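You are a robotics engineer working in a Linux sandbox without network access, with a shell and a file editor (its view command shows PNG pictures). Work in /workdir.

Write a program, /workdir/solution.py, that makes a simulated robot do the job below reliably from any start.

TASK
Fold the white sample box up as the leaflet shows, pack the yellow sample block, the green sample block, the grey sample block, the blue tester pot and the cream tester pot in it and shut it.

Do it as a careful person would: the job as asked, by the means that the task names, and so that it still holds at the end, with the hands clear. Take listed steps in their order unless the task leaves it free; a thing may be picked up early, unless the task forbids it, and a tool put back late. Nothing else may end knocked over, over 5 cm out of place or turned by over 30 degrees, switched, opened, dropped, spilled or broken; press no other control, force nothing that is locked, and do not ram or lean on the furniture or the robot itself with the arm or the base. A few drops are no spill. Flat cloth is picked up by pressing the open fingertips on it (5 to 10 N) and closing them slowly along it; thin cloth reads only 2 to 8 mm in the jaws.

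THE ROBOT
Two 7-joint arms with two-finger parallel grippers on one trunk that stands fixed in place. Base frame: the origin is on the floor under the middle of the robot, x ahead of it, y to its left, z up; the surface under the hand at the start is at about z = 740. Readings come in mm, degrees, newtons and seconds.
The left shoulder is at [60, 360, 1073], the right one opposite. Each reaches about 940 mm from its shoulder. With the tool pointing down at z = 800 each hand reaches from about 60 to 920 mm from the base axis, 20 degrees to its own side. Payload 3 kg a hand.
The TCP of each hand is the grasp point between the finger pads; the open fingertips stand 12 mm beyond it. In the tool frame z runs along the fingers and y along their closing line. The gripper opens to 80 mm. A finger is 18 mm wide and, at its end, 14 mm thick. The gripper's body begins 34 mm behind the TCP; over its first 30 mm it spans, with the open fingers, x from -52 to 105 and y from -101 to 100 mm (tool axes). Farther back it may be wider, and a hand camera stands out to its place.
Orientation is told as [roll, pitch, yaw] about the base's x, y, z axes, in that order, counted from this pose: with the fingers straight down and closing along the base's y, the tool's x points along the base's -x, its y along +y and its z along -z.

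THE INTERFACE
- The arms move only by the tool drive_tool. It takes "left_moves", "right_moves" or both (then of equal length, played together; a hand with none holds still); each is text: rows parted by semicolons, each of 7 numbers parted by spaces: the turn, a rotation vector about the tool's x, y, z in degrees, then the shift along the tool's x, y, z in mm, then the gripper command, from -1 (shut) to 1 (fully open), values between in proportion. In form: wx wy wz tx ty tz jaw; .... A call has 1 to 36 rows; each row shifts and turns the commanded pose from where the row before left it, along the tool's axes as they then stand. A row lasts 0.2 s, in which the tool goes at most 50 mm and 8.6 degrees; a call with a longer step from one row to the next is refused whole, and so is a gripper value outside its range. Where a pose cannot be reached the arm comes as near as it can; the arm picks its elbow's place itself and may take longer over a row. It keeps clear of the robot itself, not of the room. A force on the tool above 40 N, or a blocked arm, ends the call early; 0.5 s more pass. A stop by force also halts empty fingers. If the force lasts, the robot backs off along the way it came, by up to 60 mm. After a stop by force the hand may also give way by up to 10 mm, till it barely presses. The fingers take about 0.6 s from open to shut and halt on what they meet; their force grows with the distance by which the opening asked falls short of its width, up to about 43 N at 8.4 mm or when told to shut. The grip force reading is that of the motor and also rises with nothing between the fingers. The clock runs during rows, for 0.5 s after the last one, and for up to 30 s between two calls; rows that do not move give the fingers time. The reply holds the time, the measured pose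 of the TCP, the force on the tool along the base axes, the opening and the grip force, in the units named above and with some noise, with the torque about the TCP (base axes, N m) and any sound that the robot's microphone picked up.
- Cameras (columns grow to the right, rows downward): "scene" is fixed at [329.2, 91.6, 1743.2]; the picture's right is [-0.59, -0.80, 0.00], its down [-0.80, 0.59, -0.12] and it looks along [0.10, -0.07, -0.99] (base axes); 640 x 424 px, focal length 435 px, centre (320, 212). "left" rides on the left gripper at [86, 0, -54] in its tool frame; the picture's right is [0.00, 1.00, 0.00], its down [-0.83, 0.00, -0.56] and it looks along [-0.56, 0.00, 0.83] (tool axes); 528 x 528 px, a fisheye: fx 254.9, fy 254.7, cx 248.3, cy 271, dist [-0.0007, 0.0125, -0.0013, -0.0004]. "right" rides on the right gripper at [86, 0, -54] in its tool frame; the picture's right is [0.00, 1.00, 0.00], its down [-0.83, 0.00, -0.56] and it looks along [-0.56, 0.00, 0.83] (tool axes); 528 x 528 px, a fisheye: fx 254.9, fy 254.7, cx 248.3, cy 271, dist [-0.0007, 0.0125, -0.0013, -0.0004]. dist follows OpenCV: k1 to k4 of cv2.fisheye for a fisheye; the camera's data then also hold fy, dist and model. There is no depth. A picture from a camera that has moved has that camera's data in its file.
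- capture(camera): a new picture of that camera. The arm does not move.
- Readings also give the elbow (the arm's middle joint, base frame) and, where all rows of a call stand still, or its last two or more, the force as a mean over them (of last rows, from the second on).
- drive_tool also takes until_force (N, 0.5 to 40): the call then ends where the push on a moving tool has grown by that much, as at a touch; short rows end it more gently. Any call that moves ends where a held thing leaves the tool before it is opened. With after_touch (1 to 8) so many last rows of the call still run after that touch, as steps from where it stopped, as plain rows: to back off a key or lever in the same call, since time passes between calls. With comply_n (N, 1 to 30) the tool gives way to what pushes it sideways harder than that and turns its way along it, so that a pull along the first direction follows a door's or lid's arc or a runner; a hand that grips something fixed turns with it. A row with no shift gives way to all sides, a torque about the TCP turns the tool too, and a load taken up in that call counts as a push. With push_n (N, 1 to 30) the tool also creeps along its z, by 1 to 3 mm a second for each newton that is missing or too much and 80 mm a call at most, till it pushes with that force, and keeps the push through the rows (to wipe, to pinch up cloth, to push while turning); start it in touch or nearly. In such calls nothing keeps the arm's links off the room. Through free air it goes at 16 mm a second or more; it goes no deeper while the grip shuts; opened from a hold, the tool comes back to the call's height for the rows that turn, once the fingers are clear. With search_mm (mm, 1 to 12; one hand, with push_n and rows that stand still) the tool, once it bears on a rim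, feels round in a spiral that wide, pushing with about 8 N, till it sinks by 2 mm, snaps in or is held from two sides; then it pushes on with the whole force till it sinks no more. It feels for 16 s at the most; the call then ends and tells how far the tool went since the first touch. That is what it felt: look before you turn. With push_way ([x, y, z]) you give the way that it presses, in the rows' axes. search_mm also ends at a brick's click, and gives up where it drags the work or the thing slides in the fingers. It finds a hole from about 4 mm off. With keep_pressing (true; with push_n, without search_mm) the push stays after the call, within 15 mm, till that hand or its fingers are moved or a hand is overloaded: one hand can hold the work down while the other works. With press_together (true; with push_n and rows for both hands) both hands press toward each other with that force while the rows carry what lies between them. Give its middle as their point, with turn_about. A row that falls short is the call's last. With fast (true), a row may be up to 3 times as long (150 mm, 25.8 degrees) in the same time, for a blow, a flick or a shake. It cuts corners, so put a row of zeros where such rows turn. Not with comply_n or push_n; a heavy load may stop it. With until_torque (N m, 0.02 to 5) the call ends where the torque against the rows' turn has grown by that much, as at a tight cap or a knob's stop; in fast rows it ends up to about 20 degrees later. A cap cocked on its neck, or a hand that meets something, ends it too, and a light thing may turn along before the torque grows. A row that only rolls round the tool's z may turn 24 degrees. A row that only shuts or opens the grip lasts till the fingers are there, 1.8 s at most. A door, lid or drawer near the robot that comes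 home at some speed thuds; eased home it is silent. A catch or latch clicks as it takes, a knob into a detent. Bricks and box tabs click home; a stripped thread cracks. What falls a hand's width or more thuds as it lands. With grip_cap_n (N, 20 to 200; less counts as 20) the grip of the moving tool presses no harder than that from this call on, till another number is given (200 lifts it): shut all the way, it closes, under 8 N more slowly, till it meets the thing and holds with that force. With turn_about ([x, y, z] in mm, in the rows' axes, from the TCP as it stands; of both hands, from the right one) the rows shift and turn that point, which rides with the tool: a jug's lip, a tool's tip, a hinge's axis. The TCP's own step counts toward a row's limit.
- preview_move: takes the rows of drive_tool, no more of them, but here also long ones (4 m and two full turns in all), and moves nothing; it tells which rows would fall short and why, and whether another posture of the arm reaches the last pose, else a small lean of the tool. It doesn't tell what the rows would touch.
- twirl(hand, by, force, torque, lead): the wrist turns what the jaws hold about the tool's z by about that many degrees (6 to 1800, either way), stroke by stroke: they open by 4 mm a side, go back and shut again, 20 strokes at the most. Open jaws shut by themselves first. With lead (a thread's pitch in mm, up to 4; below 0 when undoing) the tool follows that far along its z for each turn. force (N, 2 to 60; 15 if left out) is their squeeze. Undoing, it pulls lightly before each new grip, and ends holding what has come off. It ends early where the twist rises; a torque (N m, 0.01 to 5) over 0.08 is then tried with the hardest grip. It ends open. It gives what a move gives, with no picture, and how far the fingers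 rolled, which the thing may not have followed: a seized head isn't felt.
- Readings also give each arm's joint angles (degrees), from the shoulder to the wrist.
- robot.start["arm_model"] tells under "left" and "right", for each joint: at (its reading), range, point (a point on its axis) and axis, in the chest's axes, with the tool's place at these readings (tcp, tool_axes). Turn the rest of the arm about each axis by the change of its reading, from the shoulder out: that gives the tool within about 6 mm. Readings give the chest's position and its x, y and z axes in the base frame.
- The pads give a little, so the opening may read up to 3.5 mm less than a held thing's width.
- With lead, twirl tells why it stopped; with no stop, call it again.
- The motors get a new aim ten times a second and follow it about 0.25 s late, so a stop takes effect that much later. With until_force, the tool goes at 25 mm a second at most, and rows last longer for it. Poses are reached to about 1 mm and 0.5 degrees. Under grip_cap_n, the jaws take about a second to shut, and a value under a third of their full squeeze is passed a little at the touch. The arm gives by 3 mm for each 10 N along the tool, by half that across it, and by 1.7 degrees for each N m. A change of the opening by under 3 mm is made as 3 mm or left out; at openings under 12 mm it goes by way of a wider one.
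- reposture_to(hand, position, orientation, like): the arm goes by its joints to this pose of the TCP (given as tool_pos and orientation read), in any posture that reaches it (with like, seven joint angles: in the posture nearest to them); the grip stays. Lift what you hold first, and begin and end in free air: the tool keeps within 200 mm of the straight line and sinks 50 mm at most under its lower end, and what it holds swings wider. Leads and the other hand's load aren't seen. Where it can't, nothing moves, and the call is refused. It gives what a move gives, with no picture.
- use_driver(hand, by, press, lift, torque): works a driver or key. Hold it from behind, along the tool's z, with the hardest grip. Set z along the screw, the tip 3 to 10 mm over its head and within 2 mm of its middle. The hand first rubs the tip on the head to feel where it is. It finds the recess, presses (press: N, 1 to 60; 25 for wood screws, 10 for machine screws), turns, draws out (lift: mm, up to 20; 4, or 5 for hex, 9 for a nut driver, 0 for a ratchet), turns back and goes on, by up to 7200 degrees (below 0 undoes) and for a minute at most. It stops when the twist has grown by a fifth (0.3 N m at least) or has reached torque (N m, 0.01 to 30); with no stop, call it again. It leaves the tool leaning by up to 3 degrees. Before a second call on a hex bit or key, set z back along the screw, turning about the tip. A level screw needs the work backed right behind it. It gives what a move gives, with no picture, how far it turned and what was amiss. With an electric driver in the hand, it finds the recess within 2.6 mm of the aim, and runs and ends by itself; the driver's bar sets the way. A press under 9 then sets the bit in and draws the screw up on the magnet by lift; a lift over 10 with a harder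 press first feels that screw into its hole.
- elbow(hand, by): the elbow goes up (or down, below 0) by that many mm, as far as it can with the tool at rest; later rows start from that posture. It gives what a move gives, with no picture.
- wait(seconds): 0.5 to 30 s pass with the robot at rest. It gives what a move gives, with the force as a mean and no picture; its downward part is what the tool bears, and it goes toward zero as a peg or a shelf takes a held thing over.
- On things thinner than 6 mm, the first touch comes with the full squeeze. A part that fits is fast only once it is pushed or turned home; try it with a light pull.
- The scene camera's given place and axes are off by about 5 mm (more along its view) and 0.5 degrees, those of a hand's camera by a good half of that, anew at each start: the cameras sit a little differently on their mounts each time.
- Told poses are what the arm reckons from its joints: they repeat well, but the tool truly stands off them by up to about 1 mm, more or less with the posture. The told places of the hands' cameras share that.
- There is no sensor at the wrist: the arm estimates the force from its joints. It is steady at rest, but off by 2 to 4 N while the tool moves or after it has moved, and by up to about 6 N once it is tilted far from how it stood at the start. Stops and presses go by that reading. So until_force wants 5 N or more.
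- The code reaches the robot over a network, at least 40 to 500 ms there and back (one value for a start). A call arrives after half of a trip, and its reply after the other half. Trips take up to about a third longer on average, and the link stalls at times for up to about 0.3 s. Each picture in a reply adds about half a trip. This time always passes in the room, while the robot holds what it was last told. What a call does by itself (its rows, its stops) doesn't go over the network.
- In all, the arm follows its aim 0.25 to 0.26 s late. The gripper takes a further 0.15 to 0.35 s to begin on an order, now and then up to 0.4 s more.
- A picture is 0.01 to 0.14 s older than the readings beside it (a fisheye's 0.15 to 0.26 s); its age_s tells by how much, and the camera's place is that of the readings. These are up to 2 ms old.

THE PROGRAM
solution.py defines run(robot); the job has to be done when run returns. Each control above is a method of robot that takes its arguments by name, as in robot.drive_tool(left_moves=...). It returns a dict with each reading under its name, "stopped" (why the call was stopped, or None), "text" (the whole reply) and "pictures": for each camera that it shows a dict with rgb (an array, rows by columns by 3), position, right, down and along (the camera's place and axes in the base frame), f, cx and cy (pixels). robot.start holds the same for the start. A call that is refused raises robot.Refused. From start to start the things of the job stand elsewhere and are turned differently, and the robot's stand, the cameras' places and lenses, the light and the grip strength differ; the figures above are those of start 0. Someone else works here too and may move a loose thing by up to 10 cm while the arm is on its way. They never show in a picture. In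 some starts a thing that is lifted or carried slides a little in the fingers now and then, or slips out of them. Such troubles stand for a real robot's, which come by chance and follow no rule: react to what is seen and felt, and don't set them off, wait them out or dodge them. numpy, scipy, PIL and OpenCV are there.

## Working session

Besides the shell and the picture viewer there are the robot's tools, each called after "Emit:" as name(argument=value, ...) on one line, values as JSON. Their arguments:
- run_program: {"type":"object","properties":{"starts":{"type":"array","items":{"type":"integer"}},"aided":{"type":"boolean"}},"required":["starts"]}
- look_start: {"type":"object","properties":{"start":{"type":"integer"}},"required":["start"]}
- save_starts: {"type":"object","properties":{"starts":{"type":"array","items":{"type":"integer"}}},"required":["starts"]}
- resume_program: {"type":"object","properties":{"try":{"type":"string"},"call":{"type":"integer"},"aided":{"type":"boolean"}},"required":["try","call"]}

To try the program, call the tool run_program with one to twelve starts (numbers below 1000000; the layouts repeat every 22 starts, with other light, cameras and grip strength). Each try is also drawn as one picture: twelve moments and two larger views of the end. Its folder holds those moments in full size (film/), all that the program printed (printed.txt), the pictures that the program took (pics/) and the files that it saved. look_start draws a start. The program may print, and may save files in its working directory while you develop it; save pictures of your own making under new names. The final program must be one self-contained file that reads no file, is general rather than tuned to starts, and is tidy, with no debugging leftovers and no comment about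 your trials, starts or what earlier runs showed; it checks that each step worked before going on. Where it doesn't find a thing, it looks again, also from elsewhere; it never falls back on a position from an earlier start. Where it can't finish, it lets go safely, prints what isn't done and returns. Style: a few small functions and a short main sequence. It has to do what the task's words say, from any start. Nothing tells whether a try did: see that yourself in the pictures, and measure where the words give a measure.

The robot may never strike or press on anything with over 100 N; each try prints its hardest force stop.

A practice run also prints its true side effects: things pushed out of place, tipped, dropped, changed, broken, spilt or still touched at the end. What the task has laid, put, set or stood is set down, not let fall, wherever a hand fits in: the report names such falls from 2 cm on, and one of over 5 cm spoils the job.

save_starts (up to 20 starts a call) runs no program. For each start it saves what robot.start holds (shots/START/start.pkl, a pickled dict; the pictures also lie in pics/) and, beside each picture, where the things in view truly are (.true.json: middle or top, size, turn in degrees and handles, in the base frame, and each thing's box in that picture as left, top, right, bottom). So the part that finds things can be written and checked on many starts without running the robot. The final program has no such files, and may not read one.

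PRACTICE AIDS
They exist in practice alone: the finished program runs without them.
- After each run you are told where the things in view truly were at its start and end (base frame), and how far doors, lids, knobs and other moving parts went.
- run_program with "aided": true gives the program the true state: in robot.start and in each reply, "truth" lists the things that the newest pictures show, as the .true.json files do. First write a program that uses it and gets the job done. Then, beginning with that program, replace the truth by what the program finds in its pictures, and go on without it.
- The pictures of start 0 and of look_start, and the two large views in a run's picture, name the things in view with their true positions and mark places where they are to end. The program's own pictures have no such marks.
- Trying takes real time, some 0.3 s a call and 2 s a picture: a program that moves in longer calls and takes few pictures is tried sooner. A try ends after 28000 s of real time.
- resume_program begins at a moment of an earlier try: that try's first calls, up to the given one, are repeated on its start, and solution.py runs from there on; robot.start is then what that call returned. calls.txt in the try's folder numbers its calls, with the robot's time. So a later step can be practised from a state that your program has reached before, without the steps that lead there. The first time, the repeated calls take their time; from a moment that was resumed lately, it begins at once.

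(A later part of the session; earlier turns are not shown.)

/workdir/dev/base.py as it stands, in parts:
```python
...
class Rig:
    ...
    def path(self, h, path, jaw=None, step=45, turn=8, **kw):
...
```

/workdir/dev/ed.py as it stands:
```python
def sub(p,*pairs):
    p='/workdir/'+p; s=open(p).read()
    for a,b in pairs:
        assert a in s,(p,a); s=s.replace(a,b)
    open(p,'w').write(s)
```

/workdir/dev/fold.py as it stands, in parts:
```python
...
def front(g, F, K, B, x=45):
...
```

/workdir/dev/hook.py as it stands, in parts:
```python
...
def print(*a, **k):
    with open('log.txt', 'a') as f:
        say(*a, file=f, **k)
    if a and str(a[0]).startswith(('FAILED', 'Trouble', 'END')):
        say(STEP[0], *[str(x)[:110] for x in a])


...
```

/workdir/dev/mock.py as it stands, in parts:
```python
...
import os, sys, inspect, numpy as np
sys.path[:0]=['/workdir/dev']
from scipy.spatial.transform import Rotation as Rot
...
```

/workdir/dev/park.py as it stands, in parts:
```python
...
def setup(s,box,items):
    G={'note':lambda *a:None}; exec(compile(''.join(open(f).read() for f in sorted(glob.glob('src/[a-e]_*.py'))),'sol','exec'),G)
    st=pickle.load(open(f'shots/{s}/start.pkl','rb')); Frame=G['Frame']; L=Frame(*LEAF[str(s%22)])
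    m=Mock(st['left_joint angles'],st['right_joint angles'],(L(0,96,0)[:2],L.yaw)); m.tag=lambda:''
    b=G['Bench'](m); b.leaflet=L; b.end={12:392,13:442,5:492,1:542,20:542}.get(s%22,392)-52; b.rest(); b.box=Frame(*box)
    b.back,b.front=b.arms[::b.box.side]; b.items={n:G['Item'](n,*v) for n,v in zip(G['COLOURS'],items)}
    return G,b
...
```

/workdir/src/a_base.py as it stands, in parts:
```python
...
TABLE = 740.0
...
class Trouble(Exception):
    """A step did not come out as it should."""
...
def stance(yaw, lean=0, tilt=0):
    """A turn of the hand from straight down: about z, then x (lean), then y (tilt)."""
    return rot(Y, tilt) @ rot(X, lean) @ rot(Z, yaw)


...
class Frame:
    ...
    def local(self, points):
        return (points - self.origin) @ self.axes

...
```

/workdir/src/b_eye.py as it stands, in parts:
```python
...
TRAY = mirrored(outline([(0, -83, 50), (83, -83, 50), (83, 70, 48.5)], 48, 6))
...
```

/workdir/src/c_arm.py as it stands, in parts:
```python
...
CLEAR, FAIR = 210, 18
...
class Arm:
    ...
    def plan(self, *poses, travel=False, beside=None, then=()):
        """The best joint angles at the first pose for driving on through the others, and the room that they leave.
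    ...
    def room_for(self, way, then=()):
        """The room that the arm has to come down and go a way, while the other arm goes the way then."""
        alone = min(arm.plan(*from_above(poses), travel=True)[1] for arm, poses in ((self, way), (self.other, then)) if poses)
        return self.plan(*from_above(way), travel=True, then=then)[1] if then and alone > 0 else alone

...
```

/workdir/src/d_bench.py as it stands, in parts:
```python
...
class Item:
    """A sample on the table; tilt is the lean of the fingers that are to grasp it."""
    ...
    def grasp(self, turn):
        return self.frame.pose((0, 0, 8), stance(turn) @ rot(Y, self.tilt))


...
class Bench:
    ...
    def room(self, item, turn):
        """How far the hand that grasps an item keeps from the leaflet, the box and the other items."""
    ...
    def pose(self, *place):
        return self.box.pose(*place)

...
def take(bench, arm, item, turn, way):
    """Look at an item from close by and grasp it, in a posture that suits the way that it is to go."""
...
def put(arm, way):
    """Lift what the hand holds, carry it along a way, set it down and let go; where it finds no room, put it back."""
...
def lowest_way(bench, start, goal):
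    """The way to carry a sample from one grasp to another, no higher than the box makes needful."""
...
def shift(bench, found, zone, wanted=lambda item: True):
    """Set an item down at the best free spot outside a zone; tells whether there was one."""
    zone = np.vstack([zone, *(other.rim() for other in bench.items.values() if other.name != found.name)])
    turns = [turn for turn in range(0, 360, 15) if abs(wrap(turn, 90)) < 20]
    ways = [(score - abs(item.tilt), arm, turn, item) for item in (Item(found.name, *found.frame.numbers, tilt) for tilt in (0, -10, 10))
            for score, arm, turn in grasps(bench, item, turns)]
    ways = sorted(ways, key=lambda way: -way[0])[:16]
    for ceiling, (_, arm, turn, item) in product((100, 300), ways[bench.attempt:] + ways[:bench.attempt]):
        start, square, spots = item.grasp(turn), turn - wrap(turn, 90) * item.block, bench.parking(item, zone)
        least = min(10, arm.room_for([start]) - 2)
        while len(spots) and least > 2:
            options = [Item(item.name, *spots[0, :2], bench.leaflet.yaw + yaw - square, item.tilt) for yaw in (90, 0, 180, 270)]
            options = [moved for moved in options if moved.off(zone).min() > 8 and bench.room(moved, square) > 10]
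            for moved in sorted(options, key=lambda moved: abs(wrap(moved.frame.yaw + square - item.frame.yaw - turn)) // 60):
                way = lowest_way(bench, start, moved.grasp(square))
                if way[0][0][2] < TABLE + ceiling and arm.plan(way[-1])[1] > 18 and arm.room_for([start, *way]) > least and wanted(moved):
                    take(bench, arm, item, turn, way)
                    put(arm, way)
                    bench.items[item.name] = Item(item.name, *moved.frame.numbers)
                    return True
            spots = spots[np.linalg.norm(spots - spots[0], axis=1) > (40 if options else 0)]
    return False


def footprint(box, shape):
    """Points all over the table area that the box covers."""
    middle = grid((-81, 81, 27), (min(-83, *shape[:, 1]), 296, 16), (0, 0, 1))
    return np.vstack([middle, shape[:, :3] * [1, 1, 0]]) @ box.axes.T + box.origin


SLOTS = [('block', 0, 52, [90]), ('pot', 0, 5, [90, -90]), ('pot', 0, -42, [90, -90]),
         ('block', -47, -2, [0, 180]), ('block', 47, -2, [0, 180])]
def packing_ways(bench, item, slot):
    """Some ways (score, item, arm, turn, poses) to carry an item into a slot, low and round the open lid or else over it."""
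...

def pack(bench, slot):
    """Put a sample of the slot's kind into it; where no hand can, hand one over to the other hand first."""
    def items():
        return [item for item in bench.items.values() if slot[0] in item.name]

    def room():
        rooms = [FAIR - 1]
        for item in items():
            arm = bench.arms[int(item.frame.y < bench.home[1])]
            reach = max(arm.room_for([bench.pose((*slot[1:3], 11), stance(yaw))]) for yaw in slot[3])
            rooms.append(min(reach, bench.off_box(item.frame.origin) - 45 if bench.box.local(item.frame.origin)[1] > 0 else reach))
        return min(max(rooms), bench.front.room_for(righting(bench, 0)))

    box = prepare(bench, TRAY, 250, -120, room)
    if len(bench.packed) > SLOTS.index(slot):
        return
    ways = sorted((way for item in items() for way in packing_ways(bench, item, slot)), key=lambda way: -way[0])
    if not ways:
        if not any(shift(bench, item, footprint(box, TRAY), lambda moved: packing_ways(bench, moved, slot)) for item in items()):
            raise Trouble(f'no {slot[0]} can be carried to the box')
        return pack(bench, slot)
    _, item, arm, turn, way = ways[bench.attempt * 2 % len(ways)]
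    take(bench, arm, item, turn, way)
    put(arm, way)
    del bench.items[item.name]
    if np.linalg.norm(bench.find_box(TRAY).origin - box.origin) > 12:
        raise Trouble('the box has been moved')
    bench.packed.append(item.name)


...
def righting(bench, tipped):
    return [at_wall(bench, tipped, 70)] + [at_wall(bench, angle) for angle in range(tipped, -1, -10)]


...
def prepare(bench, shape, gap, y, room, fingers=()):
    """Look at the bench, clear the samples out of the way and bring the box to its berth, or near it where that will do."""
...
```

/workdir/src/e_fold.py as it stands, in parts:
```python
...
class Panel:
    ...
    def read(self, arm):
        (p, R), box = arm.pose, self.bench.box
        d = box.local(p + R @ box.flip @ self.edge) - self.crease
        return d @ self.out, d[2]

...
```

```bash
cd /workdir && grep -v '^      q' /tmp/dry12.txt | cut -c1-85 | paste -sd'|' | sed 's/  */ /g' | cut -c1-1800; grep -- '->' /tmp/dry20.txt | tail -7 | sed 's/  */ /g'
```

```text
 1:(262,-73)28/11 4s| 1 fold_side grey left 90 [ 551. 153. -112.] -> [552. -48. 760.]| 2:(153,-116)22/1 0s| 2 fold_side yello right 270 [ 525. -194. -71.] -> [ 560. -447. 760.]| 2 fold_side green right 90 [ 525. -114. 107.] -> [ 657. -445. 760.]| 2 fold_side cream left 0 [532. 12. 99.] -> [546. 254. 760.]| 2 fold_side grey right 180 [552. -48. 188.] -> [ 748. -493. 760.]| 3:(183,-96)38/1 0s| 4:(183,-96)18/1 1s| 5:(183,-96)35/1 0s| 6:(203,-93)26/3 2s| 7:(183,-96)32/1 0s| 8:(188,-261)33/1 0s| 8 raise_back blue right 0 [ 604. -347. 125.] -> [ 548. -363. 760.]| 9:(188,-261)25/1 1s| 10:(252,-298)22/9 6s| 11:(153,-300)18/4 4s| 11 fold_wing blue right 0 [ 548. -363. 98.] -> [517. 117. 760.]| 12:(193,-261)38/1 0s| 13:(247,-211)57/1 0s| 13 pack yello right 0 [ 560. -447. -172.]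 -> [ 719. -160. 763.]| 14:(207,-137)24/30 5s
 11 fold_wing blue right 0 [ 518. -244. 168.] -> [ 520. -280. 760.]
 13 pack grey right 0 [ 523. -340. 273.] -> [708. -69. 763.]
 14 pack blue right 0 [ 520. -280. 93.] -> [ 711. -116. 763.]
 15 pack cream left 0 [536. 322. 273.] -> [ 671. -125. 763.]
 16 pack yello left 0 [484. 403. 183.] -> [528. 237. 760.]
 16 pack yello right 0 [528. 237. 183.] -> [622. -88. 763.]
 17 pack green left 180 [572. 378. 165.] -> [734. -42. 763.]
```

```bash
cd /workdir && cat > /tmp/t3.py <<'E'
import sys,time; sys.path[:0]=['.','dev']
from park import *
G,b=setup(12,(673,-137,8,1),[(560,-447,-172),(657,-445,8),(748,-493,8),(517,117,8),(546,254,8)]); b.upright=True; b.clicks=1
del b.items['yellow sample block']; slot=G['SLOTS'][1]; wrap=G['wrap']
for a in b.arms: print(a.name,[(round(max(-99,a.plan(b.pose((0,5,11),G['stance'](y)))[1])),round(max(-99,a.room_for([b.pose((0,5,11),G['stance'](y))])))) for y in (90,-90)])
for it in list(b.items.values())[2:]:
    t=time.time(); gs=G['grasps'](b,it,range(0,360,30)); print(it.name,b.box.local(it.frame.origin).round(),[(round(s),a.name[0],k) for s,a,k in gs],len(G['packing_ways'](b,it,slot)),round(time.time()-t))
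    for s,a,k in gs[:3]:
        x,y,_=b.box.local(it.frame.origin); st=it.grasp(k); box=b.box
        for yaw in (90,-90):
            goal=b.pose((0,5,11),G['stance'](yaw))
            for route,h in (([(x,y),(200*np.sign(x),y),(200*np.sign(x),-30)],82),([(x,y)],200)):
                way=[st]+[(box(*c,h),st[1]) for c in route+[(0,-30)]]; way+=[(way[-1][0],goal[1]),(box(0,-30,82),goal[1]),goal]
                print('  ',a.name[0],k,yaw,h,[round(max(-99,a.plan(*way[:n+1])[1])) for n in range(len(way))])
E
OMP_NUM_THREADS=1 python3 /tmp/t3.py | cut -c1-200
```

```text
left [(-18, -18), (30, 30)]
right [(59, 51), (36, 36)]
blue tester pot [-119.  273.    0.] [] 0 0
cream tester pot [-71. 405.   0.] [(23, 'l', 0), (23, 'l', 30), (23, 'l', 60), (23, 'l', 90), (23, 'l', 120), (23, 'l', 180), (23, 'l', 210), (23, 'l', 240), (23, 'l', 270), (23, 'l', 300), (23, 'l', 
   l 0 90 82 [30, 30, 10, -38, -99, -99, -99, -99]
   l 0 90 200 [30, 35, -99, -99, -99, -99]
   l 0 -90 82 [30, 30, 10, -38, -99, -99, -99, -99]
   l 0 -90 200 [30, 35, -99, -99, -99, -99]
   l 30 90 82 [30, 30, -16, -34, -99, -99, -99, -99]
   l 30 90 200 [30, 37, -99, -99, -99, -99]
   l 30 -90 82 [30, 30, -16, -34, -99, -99, -99, -99]
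   l 30 -90 200 [30, 37, -99, -99, -99, -99]
   l 60 90 82 [30, 30, -6, -34, -99, -99, -99, -99]
   l 60 90 200 [30, 35, -99, -99, -99, -99]
   l 60 -90 82 [30, 30, -6, -34, -99, -99, -99, -99]
   l 60 -90 200 [30, 35, -99, -99, -99, -99]
```

```bash
cd /workdir && cat > /tmp/e7.py <<'E'
import sys; sys.path[:0]=['/workdir/dev']
from ed import sub
s=open('/workdir/src/d_bench.py').read()
old=s[s.index('    def items():'):s.index('    _, item, arm, turn, way = ways[')]
sub('src/d_bench.py',(old,'''    def room():
        reach = max(bench.front.room_for([bench.pose((*slot[1:3], 11), stance(yaw))]) for yaw in slot[3])
        return min(reach, bench.front.room_for(righting(bench, 0)))

    box = prepare(bench, TRAY, 250, -120, room)
    if len(bench.packed) > SLOTS.index(slot):
        return
    items = [item for item in bench.items.values() if slot[0] in item.name]
    ways = sorted((way for item in items for way in packing_ways(bench, item, slot)), key=lambda way: -way[0])
    if not ways:
        if not any(shift(bench, item, footprint(box, TRAY), lambda moved: packing_ways(bench, moved, slot)) for item in items):
            raise Trouble(f'no {slot[0]} can be carried to the box')
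        return pack(bench, slot)
'''))
E
python3 /tmp/e7.py; sed -i 's/timeout 500/timeout 900/' dall; (time ./dv 12 20 1 5 13 | cut -c1-300 | sed -E 's/^1:.* 12:/12:/') > /tmp/o.txt 2>&1; cat /tmp/o.txt
```

```text
Still running in the background as job /tmp/bash_jobs.1000/614efa846485 (pid 14280).
```

```bash
cd /workdir && cat /tmp/o.txt | cut -c1-220; for s in 12 20 1 5 13; do grep -- '->' /tmp/dry$s.txt | grep pack | awk '{printf "%s:%s:%s>%s,%s ", $1,$3,substr($4,1,1),$(NF-2),$(NF-1)}' | tr -d '[].'; echo; done
```

```text
12:(193,-261)38/1 13:(247,-211)57/1 14:(247,-211)45/1 15:(247,-211)32/1 15:(247,-211)32/1 [198s] 16:(247,-211)57/1 1
12 side 1 leaf [447, -2, 98.0] ok {'shift': 8, 'slide': 8, 'carry_tray': 3}
 0 get_ready/rest | door 3 l@lr383;
 2 fold_side/take | leaf 9 lplate@ld19;
 11 fold_wing/rest | hand 3 cam/l7@rr193;
 14 pack/take | hand 5 cam/l7@rr194;
 15 pack/put | leaf 2 lplate@ld19;
12:(194,-171)37/1 13:(249,-121)39/1 14:(249,-121)50/1 15:(249,-121)54/1 15:(249,-121)54/1 16:(249,-121)49/1 16:(249,-121)49
20 side 1 leaf [447, 149, 93.0] ok {'shift': 8, 'slide': 7, 'carry_tray': 3}
 18 shut/rest | side 2 r@rd126;
12:(194,168)35/1 13:(249,118)38/1 14:(249,118)38/1 15:(249,118)38/1 16:(249,118)38/1 17:(249,118)38/1 17:(249,118)38/1 18:(189,118)34/
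1 side -1 leaf [452, 125, 85.0] ok {'shift': 7, 'slide': 7, 'carry_tray': 3}
 2 fold_side/put | q6 6 r@rd19;
12:(194,-231)45/1 13:(249,-181)31/1 14:(249,-181)33/1 14:(249,-181)33/1 15:(249,-181)54/1 15:(249,-181)54/1 16:(249,-1
13 side 1 leaf [445, 39, 92.0] ok {'shift': 8, 'slide': 6, 'carry_tray': 3}
 1 fold_side/rest | door 7 l@ld189;
 5 fold_ear/fold_ear | door 9 l@ld99;
 11 fold_wing/fold_up | door 8 l@lr209;
 12 set_upright/let_go | side -1 r@rd63;
 12 set_upright/rest | door 8 l@ld210;
 12 set_upright/carry_tray | side -13 r@rd42;
 14 pack/put | leaf 9 lbody@ld64;

real	17m55.703s
user	22m44.276s
sys	0m6.440s
13:yello:r>719,-160 14:blue:r>726,-206 15:cream:l>551,-36 15:cream:r>732,-253 16:green:r>680,-220 17:grey:r>773,-207 
13:grey:r>708,-69 14:blue:r>711,-116 15:cream:l>554,-14 15:cream:r>713,-163 16:yello:l>544,178 16:yello:r>664,-126 17:green:l>544,178 17:green:r>758,-121 
13:grey:l>697,67 14:cream:l>701,114 15:blue:l>705,161 16:green:l>655,125 17:yello:r>467,-274 17:yello:l>748,117 
13:green:r>772,-100 14:blue:r>778,-146 15:cream:l>602,32 15:cream:r>785,-193 16:yello:r>733,-160 17:grey:l>621,158 17:grey:l>606,166 17:grey:l>606,166 17:grey:l>606,166 17:grey:l>606,166 17:grey:l>606,166 17:grey:l>606,166 17:grey:l>606,166 17:grey:l>606,166 
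13:green:r>701,-129 14:blue:l>545,-18 14:blue:r>703,-176 15:cream:l>516,114 15:cream:r>704,-223 16:yello:r>656,-185 17:grey:l>552,-209 17:grey:r>750,-182 
```

```bash
cd /workdir && cat > /tmp/e8.py <<'E'
import sys; sys.path[:0]=['/workdir/dev']
from ed import sub
sub('src/d_bench.py',
("""                way = lowest_way(bench, start, moved.grasp(square))
                if way[0][0][2] < TABLE + ceiling and arm.plan(way[-1])[1] > 18 and arm.room_for([start, *way]) > least and wanted(moved):
                    take(bench, arm, item, turn, way)
                    put(arm, way)
                    bench.items[item.name] = Item(item.name, *moved.frame.numbers)
                    return True
""","""                way, parked = lowest_way(bench, start, moved.grasp(square)), Item(item.name, *moved.frame.numbers)
                if way[0][0][2] < TABLE + ceiling and arm.plan(way[-1])[1] > FAIR and arm.room_for([start, *way]) > least:
                    if not wanted(parked):
                        break
                    take(bench, arm, item, turn, way)
                    put(arm, way)
                    bench.items[item.name] = parked
                    return True
"""),
("def pack(bench, slot):","def pack(bench, slot, handed_over=False):"),
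("""        if not any(shift(bench, item, footprint(box, TRAY), lambda moved: packing_ways(bench, moved, slot)) for item in items):
            raise Trouble(f'no {slot[0]} can be carried to the box')
        return pack(bench, slot)
""","""        if handed_over or not any(shift(bench, item, zone, lambda parked: packing_ways(bench, parked, slot)) for item in items):
            raise Trouble(f'no {slot[0]} can be carried to the box')
        return pack(bench, slot, True)
"""),
("""    items = [item for item in bench.items.values() if slot[0] in item.name]
""","""    items, zone = [item for item in bench.items.values() if slot[0] in item.name], footprint(box, TRAY)
"""))
E
python3 /tmp/e8.py; ./mk; (./dv 5 2 11 0 6 18 21 3 4 7 8 9 10 14 15 17 19 > /tmp/o.txt 2>&1 &)
```

```text
(no output)
```

Emit:
run_program(starts=[1,5,12,13], aided=true)

```text
start 1: the program ran to its end; ended at 2194 s after 1042 calls; force stops 0; side effects: none; picture: runs/075_start1/film.png
truly, at the start (base frame, mm): white sample box middle [734.0, 64.0, 742.0], turned 164.0 degrees; yellow sample block middle [447.0, -153.0, 749.0], turned -168.0 degrees; white sample box inside top [734.0, 63.0, 743.0], turned 164.0 degrees; green sample block middle [523.0, 6.0, 749.0], turned -103.0 degrees; grey sample block middle [545.0, 124.0, 749.0], turned 68.0 degrees; blue tester pot middle [599.0, 259.0, 749.0], turned 72.0 degrees; cream tester pot middle [594.0, 326.0, 749.0], turned 15.0 degrees; white sample box right front ear middle [662.0, 196.0, 742.0], turned to 0.0 degrees (shut 90.0, open 0.0); white sample box lid flap middle [654.0, -225.0, 741.0], turned to -0.0 degrees (shut 90.0, open 0.0); white sample box lid middle [680.0, -133.0, 741.0], turned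 to 0.1 degrees (shut 90.0, open 0.0); white sample box right lid wing middle [587.0, -111.0, 741.0], turned to 0.0 degrees (shut 90.0, open 0.0); leaflet middle [356.0, 133.0, 873.0], turned 85.0 degrees; white sample box left lid wing middle [770.0, -162.0, 741.0], turned to 0.0 degrees (shut 90.0, open 0.0); white sample box inner wall middle [777.0, 217.0, 742.0], turned to 0.0 degrees (shut 90.0, open 0.0); white sample box right side middle [633.0, 93.0, 742.0], turned to -0.0 degrees (shut 90.0, open 0.0); white sample box wall top middle [770.0, 192.0, 742.0], turned to 0.0 degrees (shut 90.0, open 0.0)
truly, at the end (base frame, mm): white sample box middle [701.0, 118.0, 741.0], turned 175.0 degrees; yellow sample block middle [467.0, -292.0, 749.0], turned -95.0 degrees; white sample box inside top [700.0, 116.0, 743.0], turned 175.0 degrees; green sample block middle [757.0, 295.0, 749.0], turned -95.0 degrees; grey sample block middle [705.0, 150.0, 752.0], turned 84.0 degrees; blue tester pot middle [555.0, 374.0, 749.0], turned -74.0 degrees; cream tester pot middle [699.0, 114.0, 761.0], turned -9.0 degrees; white sample box right front ear middle [655.0, 200.0, 765.0], turned to 89.6 degrees (shut 90.0, open 0.0); white sample box wall top middle [707.0, 196.0, 789.0], turned to 88.8 degrees (shut 90.0, open 0.0); white sample box front wall middle [707.0, 199.0, 765.0], turned to 89.4 degrees (shut 90.0, open 0.0); white sample box inner wall middle [707.0, 192.0, 765.0], turned to 90.4 degrees (shut 90.0, open 0.0); white sample box right side middle [620.0, 124.0, 765.0], turned to 91.0 degrees (shut 90.0, open 0.0); leaflet middle [345.0, 170.0, 873.0], turned 85.0 degrees; white sample box lid flap middle [679.0, -130.0, 874.0], turned to 48.5 degrees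 (shut 90.0, open 0.0); white sample box right back ear middle [639.0, 43.0, 764.0], turned to 86.9 degrees (shut 90.0, open 0.0); white sample box left side middle [782.0, 111.0, 765.0], turned to 89.1 degrees (shut 90.0, open 0.0)
truly, parts that move: white sample box right front ear turns from 90 (shut) to 0 (open) degrees: 0 at the start, -23.7 to 146.1 on the way, 89.6 at the end; white sample box lid flap turns from 90 (shut) to 0 (open) degrees: -0 at the start, -0 to 94 on the way, 48.5 at the end; white sample box lid turns from 90 (shut) to 0 (open) degrees: 0.1 at the start, -0.7 to 0.2 on the way, -0.7 at the end; white sample box right lid wing turns from 90 (shut) to 0 (open) degrees: 0 at the start, 0 to 155.3 on the way, 87.8 at the end; white sample box left lid wing turns from 90 (shut) to 0 (open) degrees: 0 at the start, 0 to 150.8 on the way, 88.7 at the end; white sample box inner wall turns from 90 (shut) to 0 (open) degrees: 0 at the start, -1.2 to 108.5 on the way, 90.4 at the end; white sample box right side turns from 90 (shut) to 0 (open) degrees: -0 at the start, -0 to 144.5 on the way, 91 at the end; white sample box wall top turns from 90 (shut) to 0 (open) degrees: 0 at the start, -0.3 to 98 on the way, 88.8 at the end
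2 Trouble: the fingers came down on the yellow sample block
2 Trouble: a sample slipped out of the fingers
13 Trouble: a sample slipped out of the fingers
15 Trouble: a sample came down on something
15 Trouble: a sample came down on something
15 Trouble: a sample came down on something
15 Trouble: a sample came down on something
15 Trouble: a sample came down on something
15 FAILED AssertionError() []
15 END 1042 rfe=90 rbe=87 rs=91 lfe=90 ls=89 lbe=85 fw=89 iw=90 wt=89 tilt=0 bw=36 lf=49 rlw=88 llw=89

start 5: the program ran to its end; ended at 833 s after 384 calls; force stops 0; side effects: none; picture: runs/075_start5/film.png
truly, at the start (base frame, mm): white sample box middle [734.0, 27.0, 741.0], turned 0.0 degrees; yellow sample block middle [583.0, -51.0, 751.0], turned 71.0 degrees; white sample box inside top [734.0, 28.0, 743.0], turned 0.0 degrees; green sample block middle [710.0, -228.0, 749.0], turned -80.0 degrees; grey sample block middle [569.0, 22.0, 749.0], turned 0.0 degrees; blue tester pot middle [587.0, 103.0, 751.0], turned 147.0 degrees; cream tester pot middle [622.0, 237.0, 752.0], turned -9.0 degrees; white sample box left lid wing middle [638.0, 234.0, 741.0], turned to -0.0 degrees (shut 90.0, open 0.0); white sample box lid middle [733.0, 232.0, 741.0], turned to 0.0 degrees (shut 90.0, open 0.0); white sample box lid flap middle [732.0, 327.0, 741.0], turned to 0.0 degrees (shut 90.0, open 0.0); white sample box left back ear middle [628.0, 131.0, 741.0], turned to 0.0 degrees (shut 90.0, open 0.0); white sample box left front ear middle [629.0, -81.0, 741.0], turned to 0.0 degrees (shut 90.0, open 0.0); white sample box inner wall middle [735.0, -132.0, 741.0], turned to -0.0 degrees (shut 90.0, open 0.0); white sample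 box back wall middle [733.0, 132.0, 741.0], turned to 0.0 degrees (shut 90.0, open 0.0); white sample box wall top middle [735.0, -106.0, 741.0], turned to -0.0 degrees (shut 90.0, open 0.0); sprayer pump barrel middle [396.0, -393.0, 815.0], turned 120.0 degrees
truly, at the end (base frame, mm): white sample box middle [658.0, -59.0, 742.0], turned 9.0 degrees; yellow sample block middle [611.0, -350.0, 749.0], turned 98.0 degrees; white sample box inside top [657.0, -57.0, 743.0], turned 9.0 degrees; green sample block middle [795.0, -358.0, 749.0], turned -82.0 degrees; grey sample block middle [513.0, 300.0, 749.0], turned 8.0 degrees; blue tester pot middle [707.0, -350.0, 749.0], turned 172.0 degrees; cream tester pot middle [565.0, 296.0, 749.0], turned 19.0 degrees; white sample box lid flap middle [611.0, 238.0, 742.0], turned to 0.0 degrees (shut 90.0, open 0.0); white sample box right lid wing middle [719.0, 162.0, 742.0], turned to 0.1 degrees (shut 90.0, open 0.0); orange scrap tray middle [660.0, -480.0, 752.0], turned 90.0 degrees; white sample box lid middle [626.0, 144.0, 741.0], turned to 0.0 degrees (shut 90.0, open 0.0); white sample box inner wall middle [682.0, -215.0, 742.0], turned to -0.0 degrees (shut 90.0, open 0.0); white sample box left front ear middle [588.0, -178.0, 765.0], turned to -8.7 degrees (shut 90.0, open 0.0); white sample box wall top middle [678.0, -189.0, 742.0], turned to -0.0 degrees (shut 90.0, open 0.0); brass gland middle [710.0, -670.0, 855.0], turned 90.0 degrees; worn piston seal middle [780.0, -520.0, 747.0], turned 90.0 degrees
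truly, parts that move: white sample box left lid wing turns from 90 (shut) to 0 (open) degrees: -0 at the start, -0 to 0.1 on the way, 0.1 at the end; white sample box lid turns from 90 (shut) to 0 (open) degrees: 0 at the start, -0.1 to 0 on the way, 0 at the end; white sample box lid flap turns from 90 (shut) to 0 (open) degrees: 0 at the start, 0 to 0 on the way, 0 at the end; white sample box left back ear turns from 90 (shut) to 0 (open) degrees: 0 at the start, -21 to 0 on the way, -8.7 at the end; white sample box left front ear turns from 90 (shut) to 0 (open) degrees: 0 at the start, -21.1 to 0 on the way, -8.7 at the end; white sample box inner wall turns from 90 (shut) to 0 (open) degrees: -0 at the start, -0 to -0 on the way, -0 at the end; white sample box back wall turns from 90 (shut) to 0 (open) degrees: 0 at the start, 0 to 0.1 on the way, -0 at the end; white sample box wall top turns from 90 (shut) to 0 (open) degrees: -0 at the start, -0 to -0 on the way, -0 at the end
1 Trouble: the right arm has no room
2 Trouble: the left arm has no room
2 Trouble: the left arm has no room
2 Trouble: the left arm has no room
2 Trouble: the left arm has no room
2 Trouble: the left arm has no room
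2 FAILED AssertionError() []
2 END 384 lbe=-9 lfe=-9 ls=86

start 12: the program ran to its end; ended at 2019 s after 992 calls; force stops 0; side effects: ap scrap is still touched; picture: runs/075_start12/film.png
truly, at the start (base frame, mm): white sample box middle [732.0, 26.0, 742.0], turned -2.0 degrees; yellow sample block middle [525.0, -194.0, 749.0], turned -71.0 degrees; white sample box inside top [732.0, 27.0, 743.0], turned -2.0 degrees; green sample block middle [525.0, -114.0, 749.0], turned 107.0 degrees; grey sample block middle [551.0, 153.0, 749.0], turned -112.0 degrees; blue tester pot middle [604.0, -347.0, 749.0], turned 125.0 degrees; cream tester pot middle [532.0, 12.0, 749.0], turned 99.0 degrees; leaflet middle [352.0, -15.0, 873.0], turned 98.0 degrees; white sample box left back ear middle [630.0, 134.0, 742.0], turned to -0.0 degrees (shut 90.0, open 0.0); white sample box left lid wing middle [643.0, 237.0, 741.0], turned to 0.0 degrees (shut 90.0, open 0.0); utility room door lever middle [284.0, 491.0, 1021.0], turned to -0.0 degrees (shut 0.0, open 40.0); white sample box left side middle [626.0, 29.0, 742.0], turned to -0.0 degrees (shut 90.0, open 0.0); sprayer pump barrel middle [346.0, -493.0, 815.0], turned 120.0 degrees; white sample box lid middle [738.0, 231.0, 741.0], turned to 0.1 degrees (shut 90.0, open 0.0); white sample box back wall middle [735.0, 131.0, 742.0], turned to -0.1 degrees (shut 90.0, open 0.0); white sample box left front ear middle [623.0, -78.0, 742.0], turned to 0.0 degrees (shut 90.0, open 0.0)
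truly, at the end (base frame, mm): white sample box middle [726.0, -210.0, 741.0], turned 8.0 degrees; yellow sample block middle [719.0, -153.0, 752.0], turned 98.0 degrees; white sample box inside top [726.0, -208.0, 743.0], turned 8.0 degrees; green sample block middle [680.0, -215.0, 752.0], turned 8.0 degrees; grey sample block middle [650.0, -482.0, 749.0], turned -172.0 degrees; blue tester pot middle [724.0, -204.0, 752.0], turned 31.0 degrees; cream tester pot middle [731.0, -246.0, 752.0], turned -68.0 degrees; orange scrap tray middle [612.0, -581.0, 752.0], turned 89.0 degrees; worn piston seal middle [730.0, -620.0, 747.0], turned 90.0 degrees; white sample box left front ear middle [686.0, -295.0, 765.0], turned to 89.6 degrees (shut 90.0, open 0.0); white sample box front wall middle [738.0, -291.0, 765.0], turned to 89.4 degrees (shut 90.0, open 0.0); white sample box wall top middle [737.0, -288.0, 789.0], turned to 89.5 degrees (shut 90.0, open 0.0); white sample box inner wall middle [737.0, -284.0, 765.0], turned to 89.6 degrees (shut 90.0, open 0.0); white sample box left side middle [646.0, -221.0, 765.0], turned to 90.2 degrees (shut 90.0, open 0.0); white sample box lid flap middle [691.0, 34.0, 877.0], turned to 49.9 degrees (shut 90.0, open 0.0); new piston seal middle [660.0, -770.0, 809.0], turned 90.0 degrees
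truly, parts that move: white sample box left back ear turns from 90 (shut) to 0 (open) degrees: -0 at the start, -23.3 to 146.1 on the way, 85.9 at the end; white sample box left lid wing turns from 90 (shut) to 0 (open) degrees: 0 at the start, 0 to 151.9 on the way, 88 at the end; utility room door lever turns from 0 (shut) to 40 (open) degrees: -0 at the start, -0 to -0 on the way, -0 at the end; white sample box left side turns from 90 (shut) to 0 (open) degrees: -0 at the start, -0 to 144.4 on the way, 90.2 at the end; white sample box lid turns from 90 (shut) to 0 (open) degrees: 0.1 at the start, -0.7 to 1.4 on the way, -0.7 at the end; white sample box back wall turns from 90 (shut) to 0 (open) degrees: -0.1 at the start, -1.9 to 40.3 on the way, 36 at the end; white sample box left front ear turns from 90 (shut) to 0 (open) degrees: 0 at the start, -23.3 to 146.3 on the way, 89.6 at the end; white sample box lid flap turns from 90 (shut) to 0 (open) degrees: -0 at the start, -0 to 96.6 on the way, 49.9 at the end
17 Trouble: the fingers came down on the grey sample block
17 Trouble: the fingers came down on the grey sample block
17 Trouble: the fingers came down on the grey sample block
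17 Trouble: the fingers came down on the grey sample block
17 Trouble: the fingers came down on the grey sample block
17 FAILED AssertionError() []
17 END 992 lbe=86 lfe=90 ls=89 rbe=86 rs=89 rfe=90 fw=89 iw=90 wt=90 tilt=0 bw=37 lf=50 llw=88 rlw=88

start 13: the program ran to its end; ended at 2415 s after 1080 calls; force stops 0; side effects: none; picture: runs/075_start13/film.png
truly, at the start (base frame, mm): white sample box middle [710.0, -209.0, 742.0], turned 9.0 degrees; yellow sample block middle [417.0, -244.0, 749.0], turned -78.0 degrees; white sample box inside top [710.0, -207.0, 743.0], turned 9.0 degrees; green sample block middle [511.0, -93.0, 749.0], turned 59.0 degrees; grey sample block middle [542.0, 260.0, 749.0], turned -36.0 degrees; blue tester pot middle [503.0, 3.0, 749.0], turned 130.0 degrees; cream tester pot middle [523.0, 122.0, 749.0], turned -141.0 degrees; white sample box lid flap middle [665.0, 88.0, 741.0], turned to -0.0 degrees (shut 90.0, open 0.0); white sample box lid middle [679.0, -6.0, 741.0], turned to 0.1 degrees (shut 90.0, open 0.0); white sample box left lid wing middle [585.0, -18.0, 741.0], turned to 0.0 degrees (shut 90.0, open 0.0); white sample box right lid wing middle [773.0, 11.0, 741.0], turned to 0.0 degrees (shut 90.0, open 0.0); white sample box left front ear middle [623.0, -331.0, 742.0], turned to 0.0 degrees (shut 90.0, open 0.0); white sample box left side middle [606.0, -225.0, 742.0], turned to -0.0 degrees (shut 90.0, open 0.0); leaflet middle [349.0, 36.0, 873.0], turned 92.0 degrees; white sample box front wall middle [726.0, -313.0, 742.0], turned to 0.0 degrees (shut 90.0, open 0.0); white sample box wall top middle [731.0, -340.0, 742.0], turned to 0.0 degrees (shut 90.0, open 0.0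)
truly, at the end (base frame, mm): white sample box inside top [644.0, -177.0, 743.0], turned 1.0 degrees; white sample box wall top middle [645.0, -257.0, 789.0], turned to 89.1 degrees (shut 90.0, open 0.0); white sample box front wall middle [646.0, -260.0, 765.0], turned to 89.4 degrees (shut 90.0, open 0.0); white sample box inner wall middle [645.0, -253.0, 765.0], turned to 90.0 degrees (shut 90.0, open 0.0); white sample box lid flap middle [645.0, -249.0, 763.0], turned to 84.8 degrees (shut 90.0, open 0.0); orange scrap tray middle [610.0, -530.0, 752.0], turned 90.0 degrees; white sample box lid middle [644.0, -171.0, 785.0], turned to 94.9 degrees (shut 90.0, open 0.0); worn piston seal middle [730.0, -570.0, 747.0], turned 90.0 degrees; brass gland middle [660.0, -720.0, 855.0], turned 90.0 degrees; white sample box right side middle [725.0, -177.0, 765.0], turned to 89.6 degrees (shut 90.0, open 0.0); white sample box right lid wing middle [721.0, -172.0, 767.0], turned to 87.8 degrees (shut 90.0, open 0.0); blue packing ring middle [660.0, -720.0, 843.0], turned 90.0 degrees; leather packing ring middle [660.0, -720.0, 832.0], turned 90.0 degrees; white sample box left lid wing middle [566.0, -175.0, 767.0], turned to 89.1 degrees (shut 90.0, open 0.0); white sample box left side middle [562.0, -180.0, 765.0], turned to 89.7 degrees (shut 90.0, open 0.0); blue packing ring middle [660.0, -720.0, 821.0], turned 90.0 degrees
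truly, parts that move: white sample box lid flap turns from 90 (shut) to 0 (open) degrees: -0 at the start, -0 to 116.9 on the way, 84.8 at the end; white sample box lid turns from 90 (shut) to 0 (open) degrees: 0.1 at the start, -1 to 94.9 on the way, 94.9 at the end; white sample box left lid wing turns from 90 (shut) to 0 (open) degrees: 0 at the start, 0 to 155.7 on the way, 89.1 at the end; white sample box right lid wing turns from 90 (shut) to 0 (open) degrees: 0 at the start, 0 to 147 on the way, 87.8 at the end; white sample box left front ear turns from 90 (shut) to 0 (open) degrees: 0 at the start, -26.2 to 145.5 on the way, 89.6 at the end; white sample box left side turns from 90 (shut) to 0 (open) degrees: -0 at the start, -0 to 145.4 on the way, 89.7 at the end; white sample box front wall turns from 90 (shut) to 0 (open) degrees: 0 at the start, -0.1 to 90.5 on the way, 89.4 at the end; white sample box wall top turns from 90 (shut) to 0 (open) degrees: 0 at the start, -0.3 to 89.1 on the way, 89.1 at the end
2 Trouble: the left arm was held up
7 Trouble: the front wall is not between the fingers
16 Trouble: a sample slipped out of the fingers
18 END 1080 lbe=86 lfe=90 ls=89 rfe=90 rs=89 rbe=85 fw=89 iw=90 wt=89 tilt=0 bw=35 lf=85 llw=89 rlw=88 l=95
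```

```bash
cd /workdir; cat /tmp/o.txt | grep -v '^1:' | cut -c1-130 | sed 's/leaf \[.*\] //'; head -1 /tmp/o.txt | cut -c1-100; ./pq 75 5 1 2 | cut -c1-100 | tail -22;  W=260 ./pq 75 13 2 2 | grep -A1 '!!'; ./pq 75 13 7 7; grep -h 'left the tool' runs/075*/replies.txt | cut -c1-100
```

```text
5 side 1 ok {'shift': 9, 'slide': 8, 'carry_tray': 3}
 0 get_ready/tour | arm 11 plate/l7@rr398;
 2 fold_side/scoop | arm 18 l6/plate@rd13;
 17 pack/put | leaf 9 lbody@ld65;
2 side -1 ok {'shift': 5, 'slide': 2, 'carry_tray': 2}
 16 pack/take | leaf 9 lbody@ld19;
11 side -1 ok {'shift': 3, 'slide': 2, 'carry_tray': 2}
 17 pack/take | leaf 9 lbody@ld19;
0 side 1 ok {'shift': 5, 'slide': 2, 'carry_tray': 2}
 1 fold_side/put | lim 3 r2@rd19;
 1 fold_side/let_go | lim 3 l1@ld35;
 1 fold_side/slide | lim 0 l1@ld11;
 16 pack/take | leaf 9 lbody@ld19;
6 side -1 ok {'shift': 4, 'slide': 2, 'carry_tray': 2}
18 side -1 ok {'shift': 2, 'slide': 2, 'carry_tray': 2}
 13 pack/carry_tray | lim 0 l1@ld42;
21 side -1 ok {'shift': 5, 'slide': 2, 'carry_tray': 2}
 1 fold_side/let_go | lim 4 r1@rd35;
 1 fold_side/slide | lim 0 r1@rd19;
 13 pack/carry_tray | lim 0 l1@ld42;
3 side -1 ok {'shift': 2, 'slide': 2, 'carry_tray': 2}
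 15 pack/put | q4 33 r@rd81;
 17 pack/take | leaf 9 lbody@ld19;
4 side 1 ok {'shift': 2, 'slide': 1, 'carry_tray': 2}
 4 fold_ear/fold_ear | lim 0 r3@rd47; q6 0 r@rd44;
 6 fold_ear/fold_ear | lim 0 l3@ld47; q6 0 l@ld45;
 17 pack/take | leaf 9 rbody@rd19;
7 side -1 ok {'shift': 3, 'slide': 2, 'carry_tray': 2}
 4 fold_ear/fold_ear | lim 0 l3@ld46; q6 0 l@ld46;
8 side -1 ok {'shift': 5, 'slide': 2, 'carry_tray': 2}
 1 fold_side/slide | lim 0 r1@rd13;
 16 pack/take | leaf 9 lbody@ld19;
 17 pack/take | leaf 9 lbody@ld19;
9 side 1 ok {'shift': 4, 'slide': 2, 'carry_tray': 2}
 1 fold_side/let_go | lim 3 l1@ld35;
 1 fold_side/slide | lim 0 l1@ld11;
 16 pack/put | leaf 9 lcam@ld82;
 17 pack/take | leaf 9 rbody@rd19;
10 side -1 ok {'shift': 2, 'slide': 2, 'carry_tray': 2}
 8 raise_back/raise_back | q6 1 r@rd52;
 9 fold_flap/let_go | q6 0 r@rd37;
14 side -1 ok {'shift': 3, 'slide': 2, 'carry_tray': 2}
 1 fold_side/scoop | lim 0 l1@ld19;
 1 fold_side/overbend | lim 0 l1@ld16;
 13 pack/carry_tray | lim 2 l1@ld42;
 16 pack/take | leaf 7 lbody@ld19;
15 side -1 ok {'shift': 4, 'slide': 2, 'carry_tray': 2}
 1 fold_side/let_go | lim 4 r1@rd35;
 1 fold_side/slide | lim 2 r1@rd11;
 15 pack/put | q4 34 r@rd82;
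 17 pack/take | leaf 3 rbody@rd19;
 17 pack/put | q4 33 r@rd82;
17 side -1 ok {'shift': 4, 'slide': 2, 'carry_tray': 2}
 17 pack/take | leaf 9 lbody@ld19;
19 side 1 ok {'shift': 2, 'slide': 2, 'carry_tray': 2}
 13 pack/carry_tray | lim 2 r1@rd42;
1:(262,25)23/27 2:(133,-58)8/57 3:(143,-41)29/5 4:(183,-36)18/1 5:(163,-38)31/2 6:(203,-33)27/3 7:(1
 242 box [773.8 23. 7.6] 120:0.59 (-0.2 -1.0 -0.4) lfe=-9 ls=86
 took blue right 40.6 blue(1.2 -2.4 31.5)
 264 box [773.8 22.9 7.7] 120:0.59 (-0.2 -1.1 -0.3)
 took cream left 40.3 cream(-0.5 0.6 -10.6)
 286 box [773.7 23. 7.6] 120:0.60 (-0.3 -1.0 -0.4)
 took green right 54.3 green(-0.5 -3.1 0.4)
 308 box [773.8 23.1 7.7] 120:0.59 (-0.2 -0.9 -0.3)
 327 box [674.1 -57.5 10.5] 120:0.60 (0.1 -1.5 -0.5)
 346 box [661.4 -58.8 9.5] 120:0.61 (0.4 -0.8 0.5)
 365 box [657.7 -59.5 8.9] 120:0.61 (-0.3 -0.5 -0.1)
Trouble: the left arm has no room
 369 box [657.4 -59.5 8.9] 120:0.60 (-0.6 -0.5 -0.1)
Trouble: the left arm has no room
 373 box [657.6 -59.4 8.9] 120:0.60 (-0.4 -0.4 -0.1)
Trouble: the left arm has no room
 377 box [657.6 -59.8 8.9] 120:0.62 (-0.4 -0.8 -0.1)
Trouble: the left arm has no room
 381 box [657.6 -59.7 8.9] 120:0.62 (-0.4 -0.7 -0.1)
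Trouble: the left arm has no room
FAILED AssertionError() []

END 384 lbe=-9 lfe=-9 ls=86
 !! 168 ['rest:438', 'rise:347'] stopped in row 4 (left hand): the arm was blocked (forearm on somethin [] [24, 18, -18, 121, 8, 43, -178] [116, -36, -101, 91, -36, 83, 18]
Trouble: the left arm was held up
== 7 fold the front wall t=957 cpu=176
 420 box [635.6 -68.7 1.8] 120:0.90 (1.6 -0.7 -0.2) lbe=85
 scoop 0.4 0.1 4.9 0.5
Trouble: the front wall is not between the fingers
 469 box [637. -68.6 1.7] 120:0.78 (2.0 0.4 -0.3)
 scoop 0.6 -2.1 5.2 -1.4
 >> 511 ['heard: click, click']
156 put:689 F(-161.2 -30.8 78.6) w31.5 f[2 2 1] stopped in row 7 (left hand): the held thing left th
888 put:689 F(1.0 -17.0 69.5) w22.3 f[-1 2 0] stopped in row 15 (left hand): the held thing left the
932 put:689 F(-74.8 -94.7 70.0) w40.1 f[-1 0 1] stopped in row 10 (right hand): the held thing left 
```

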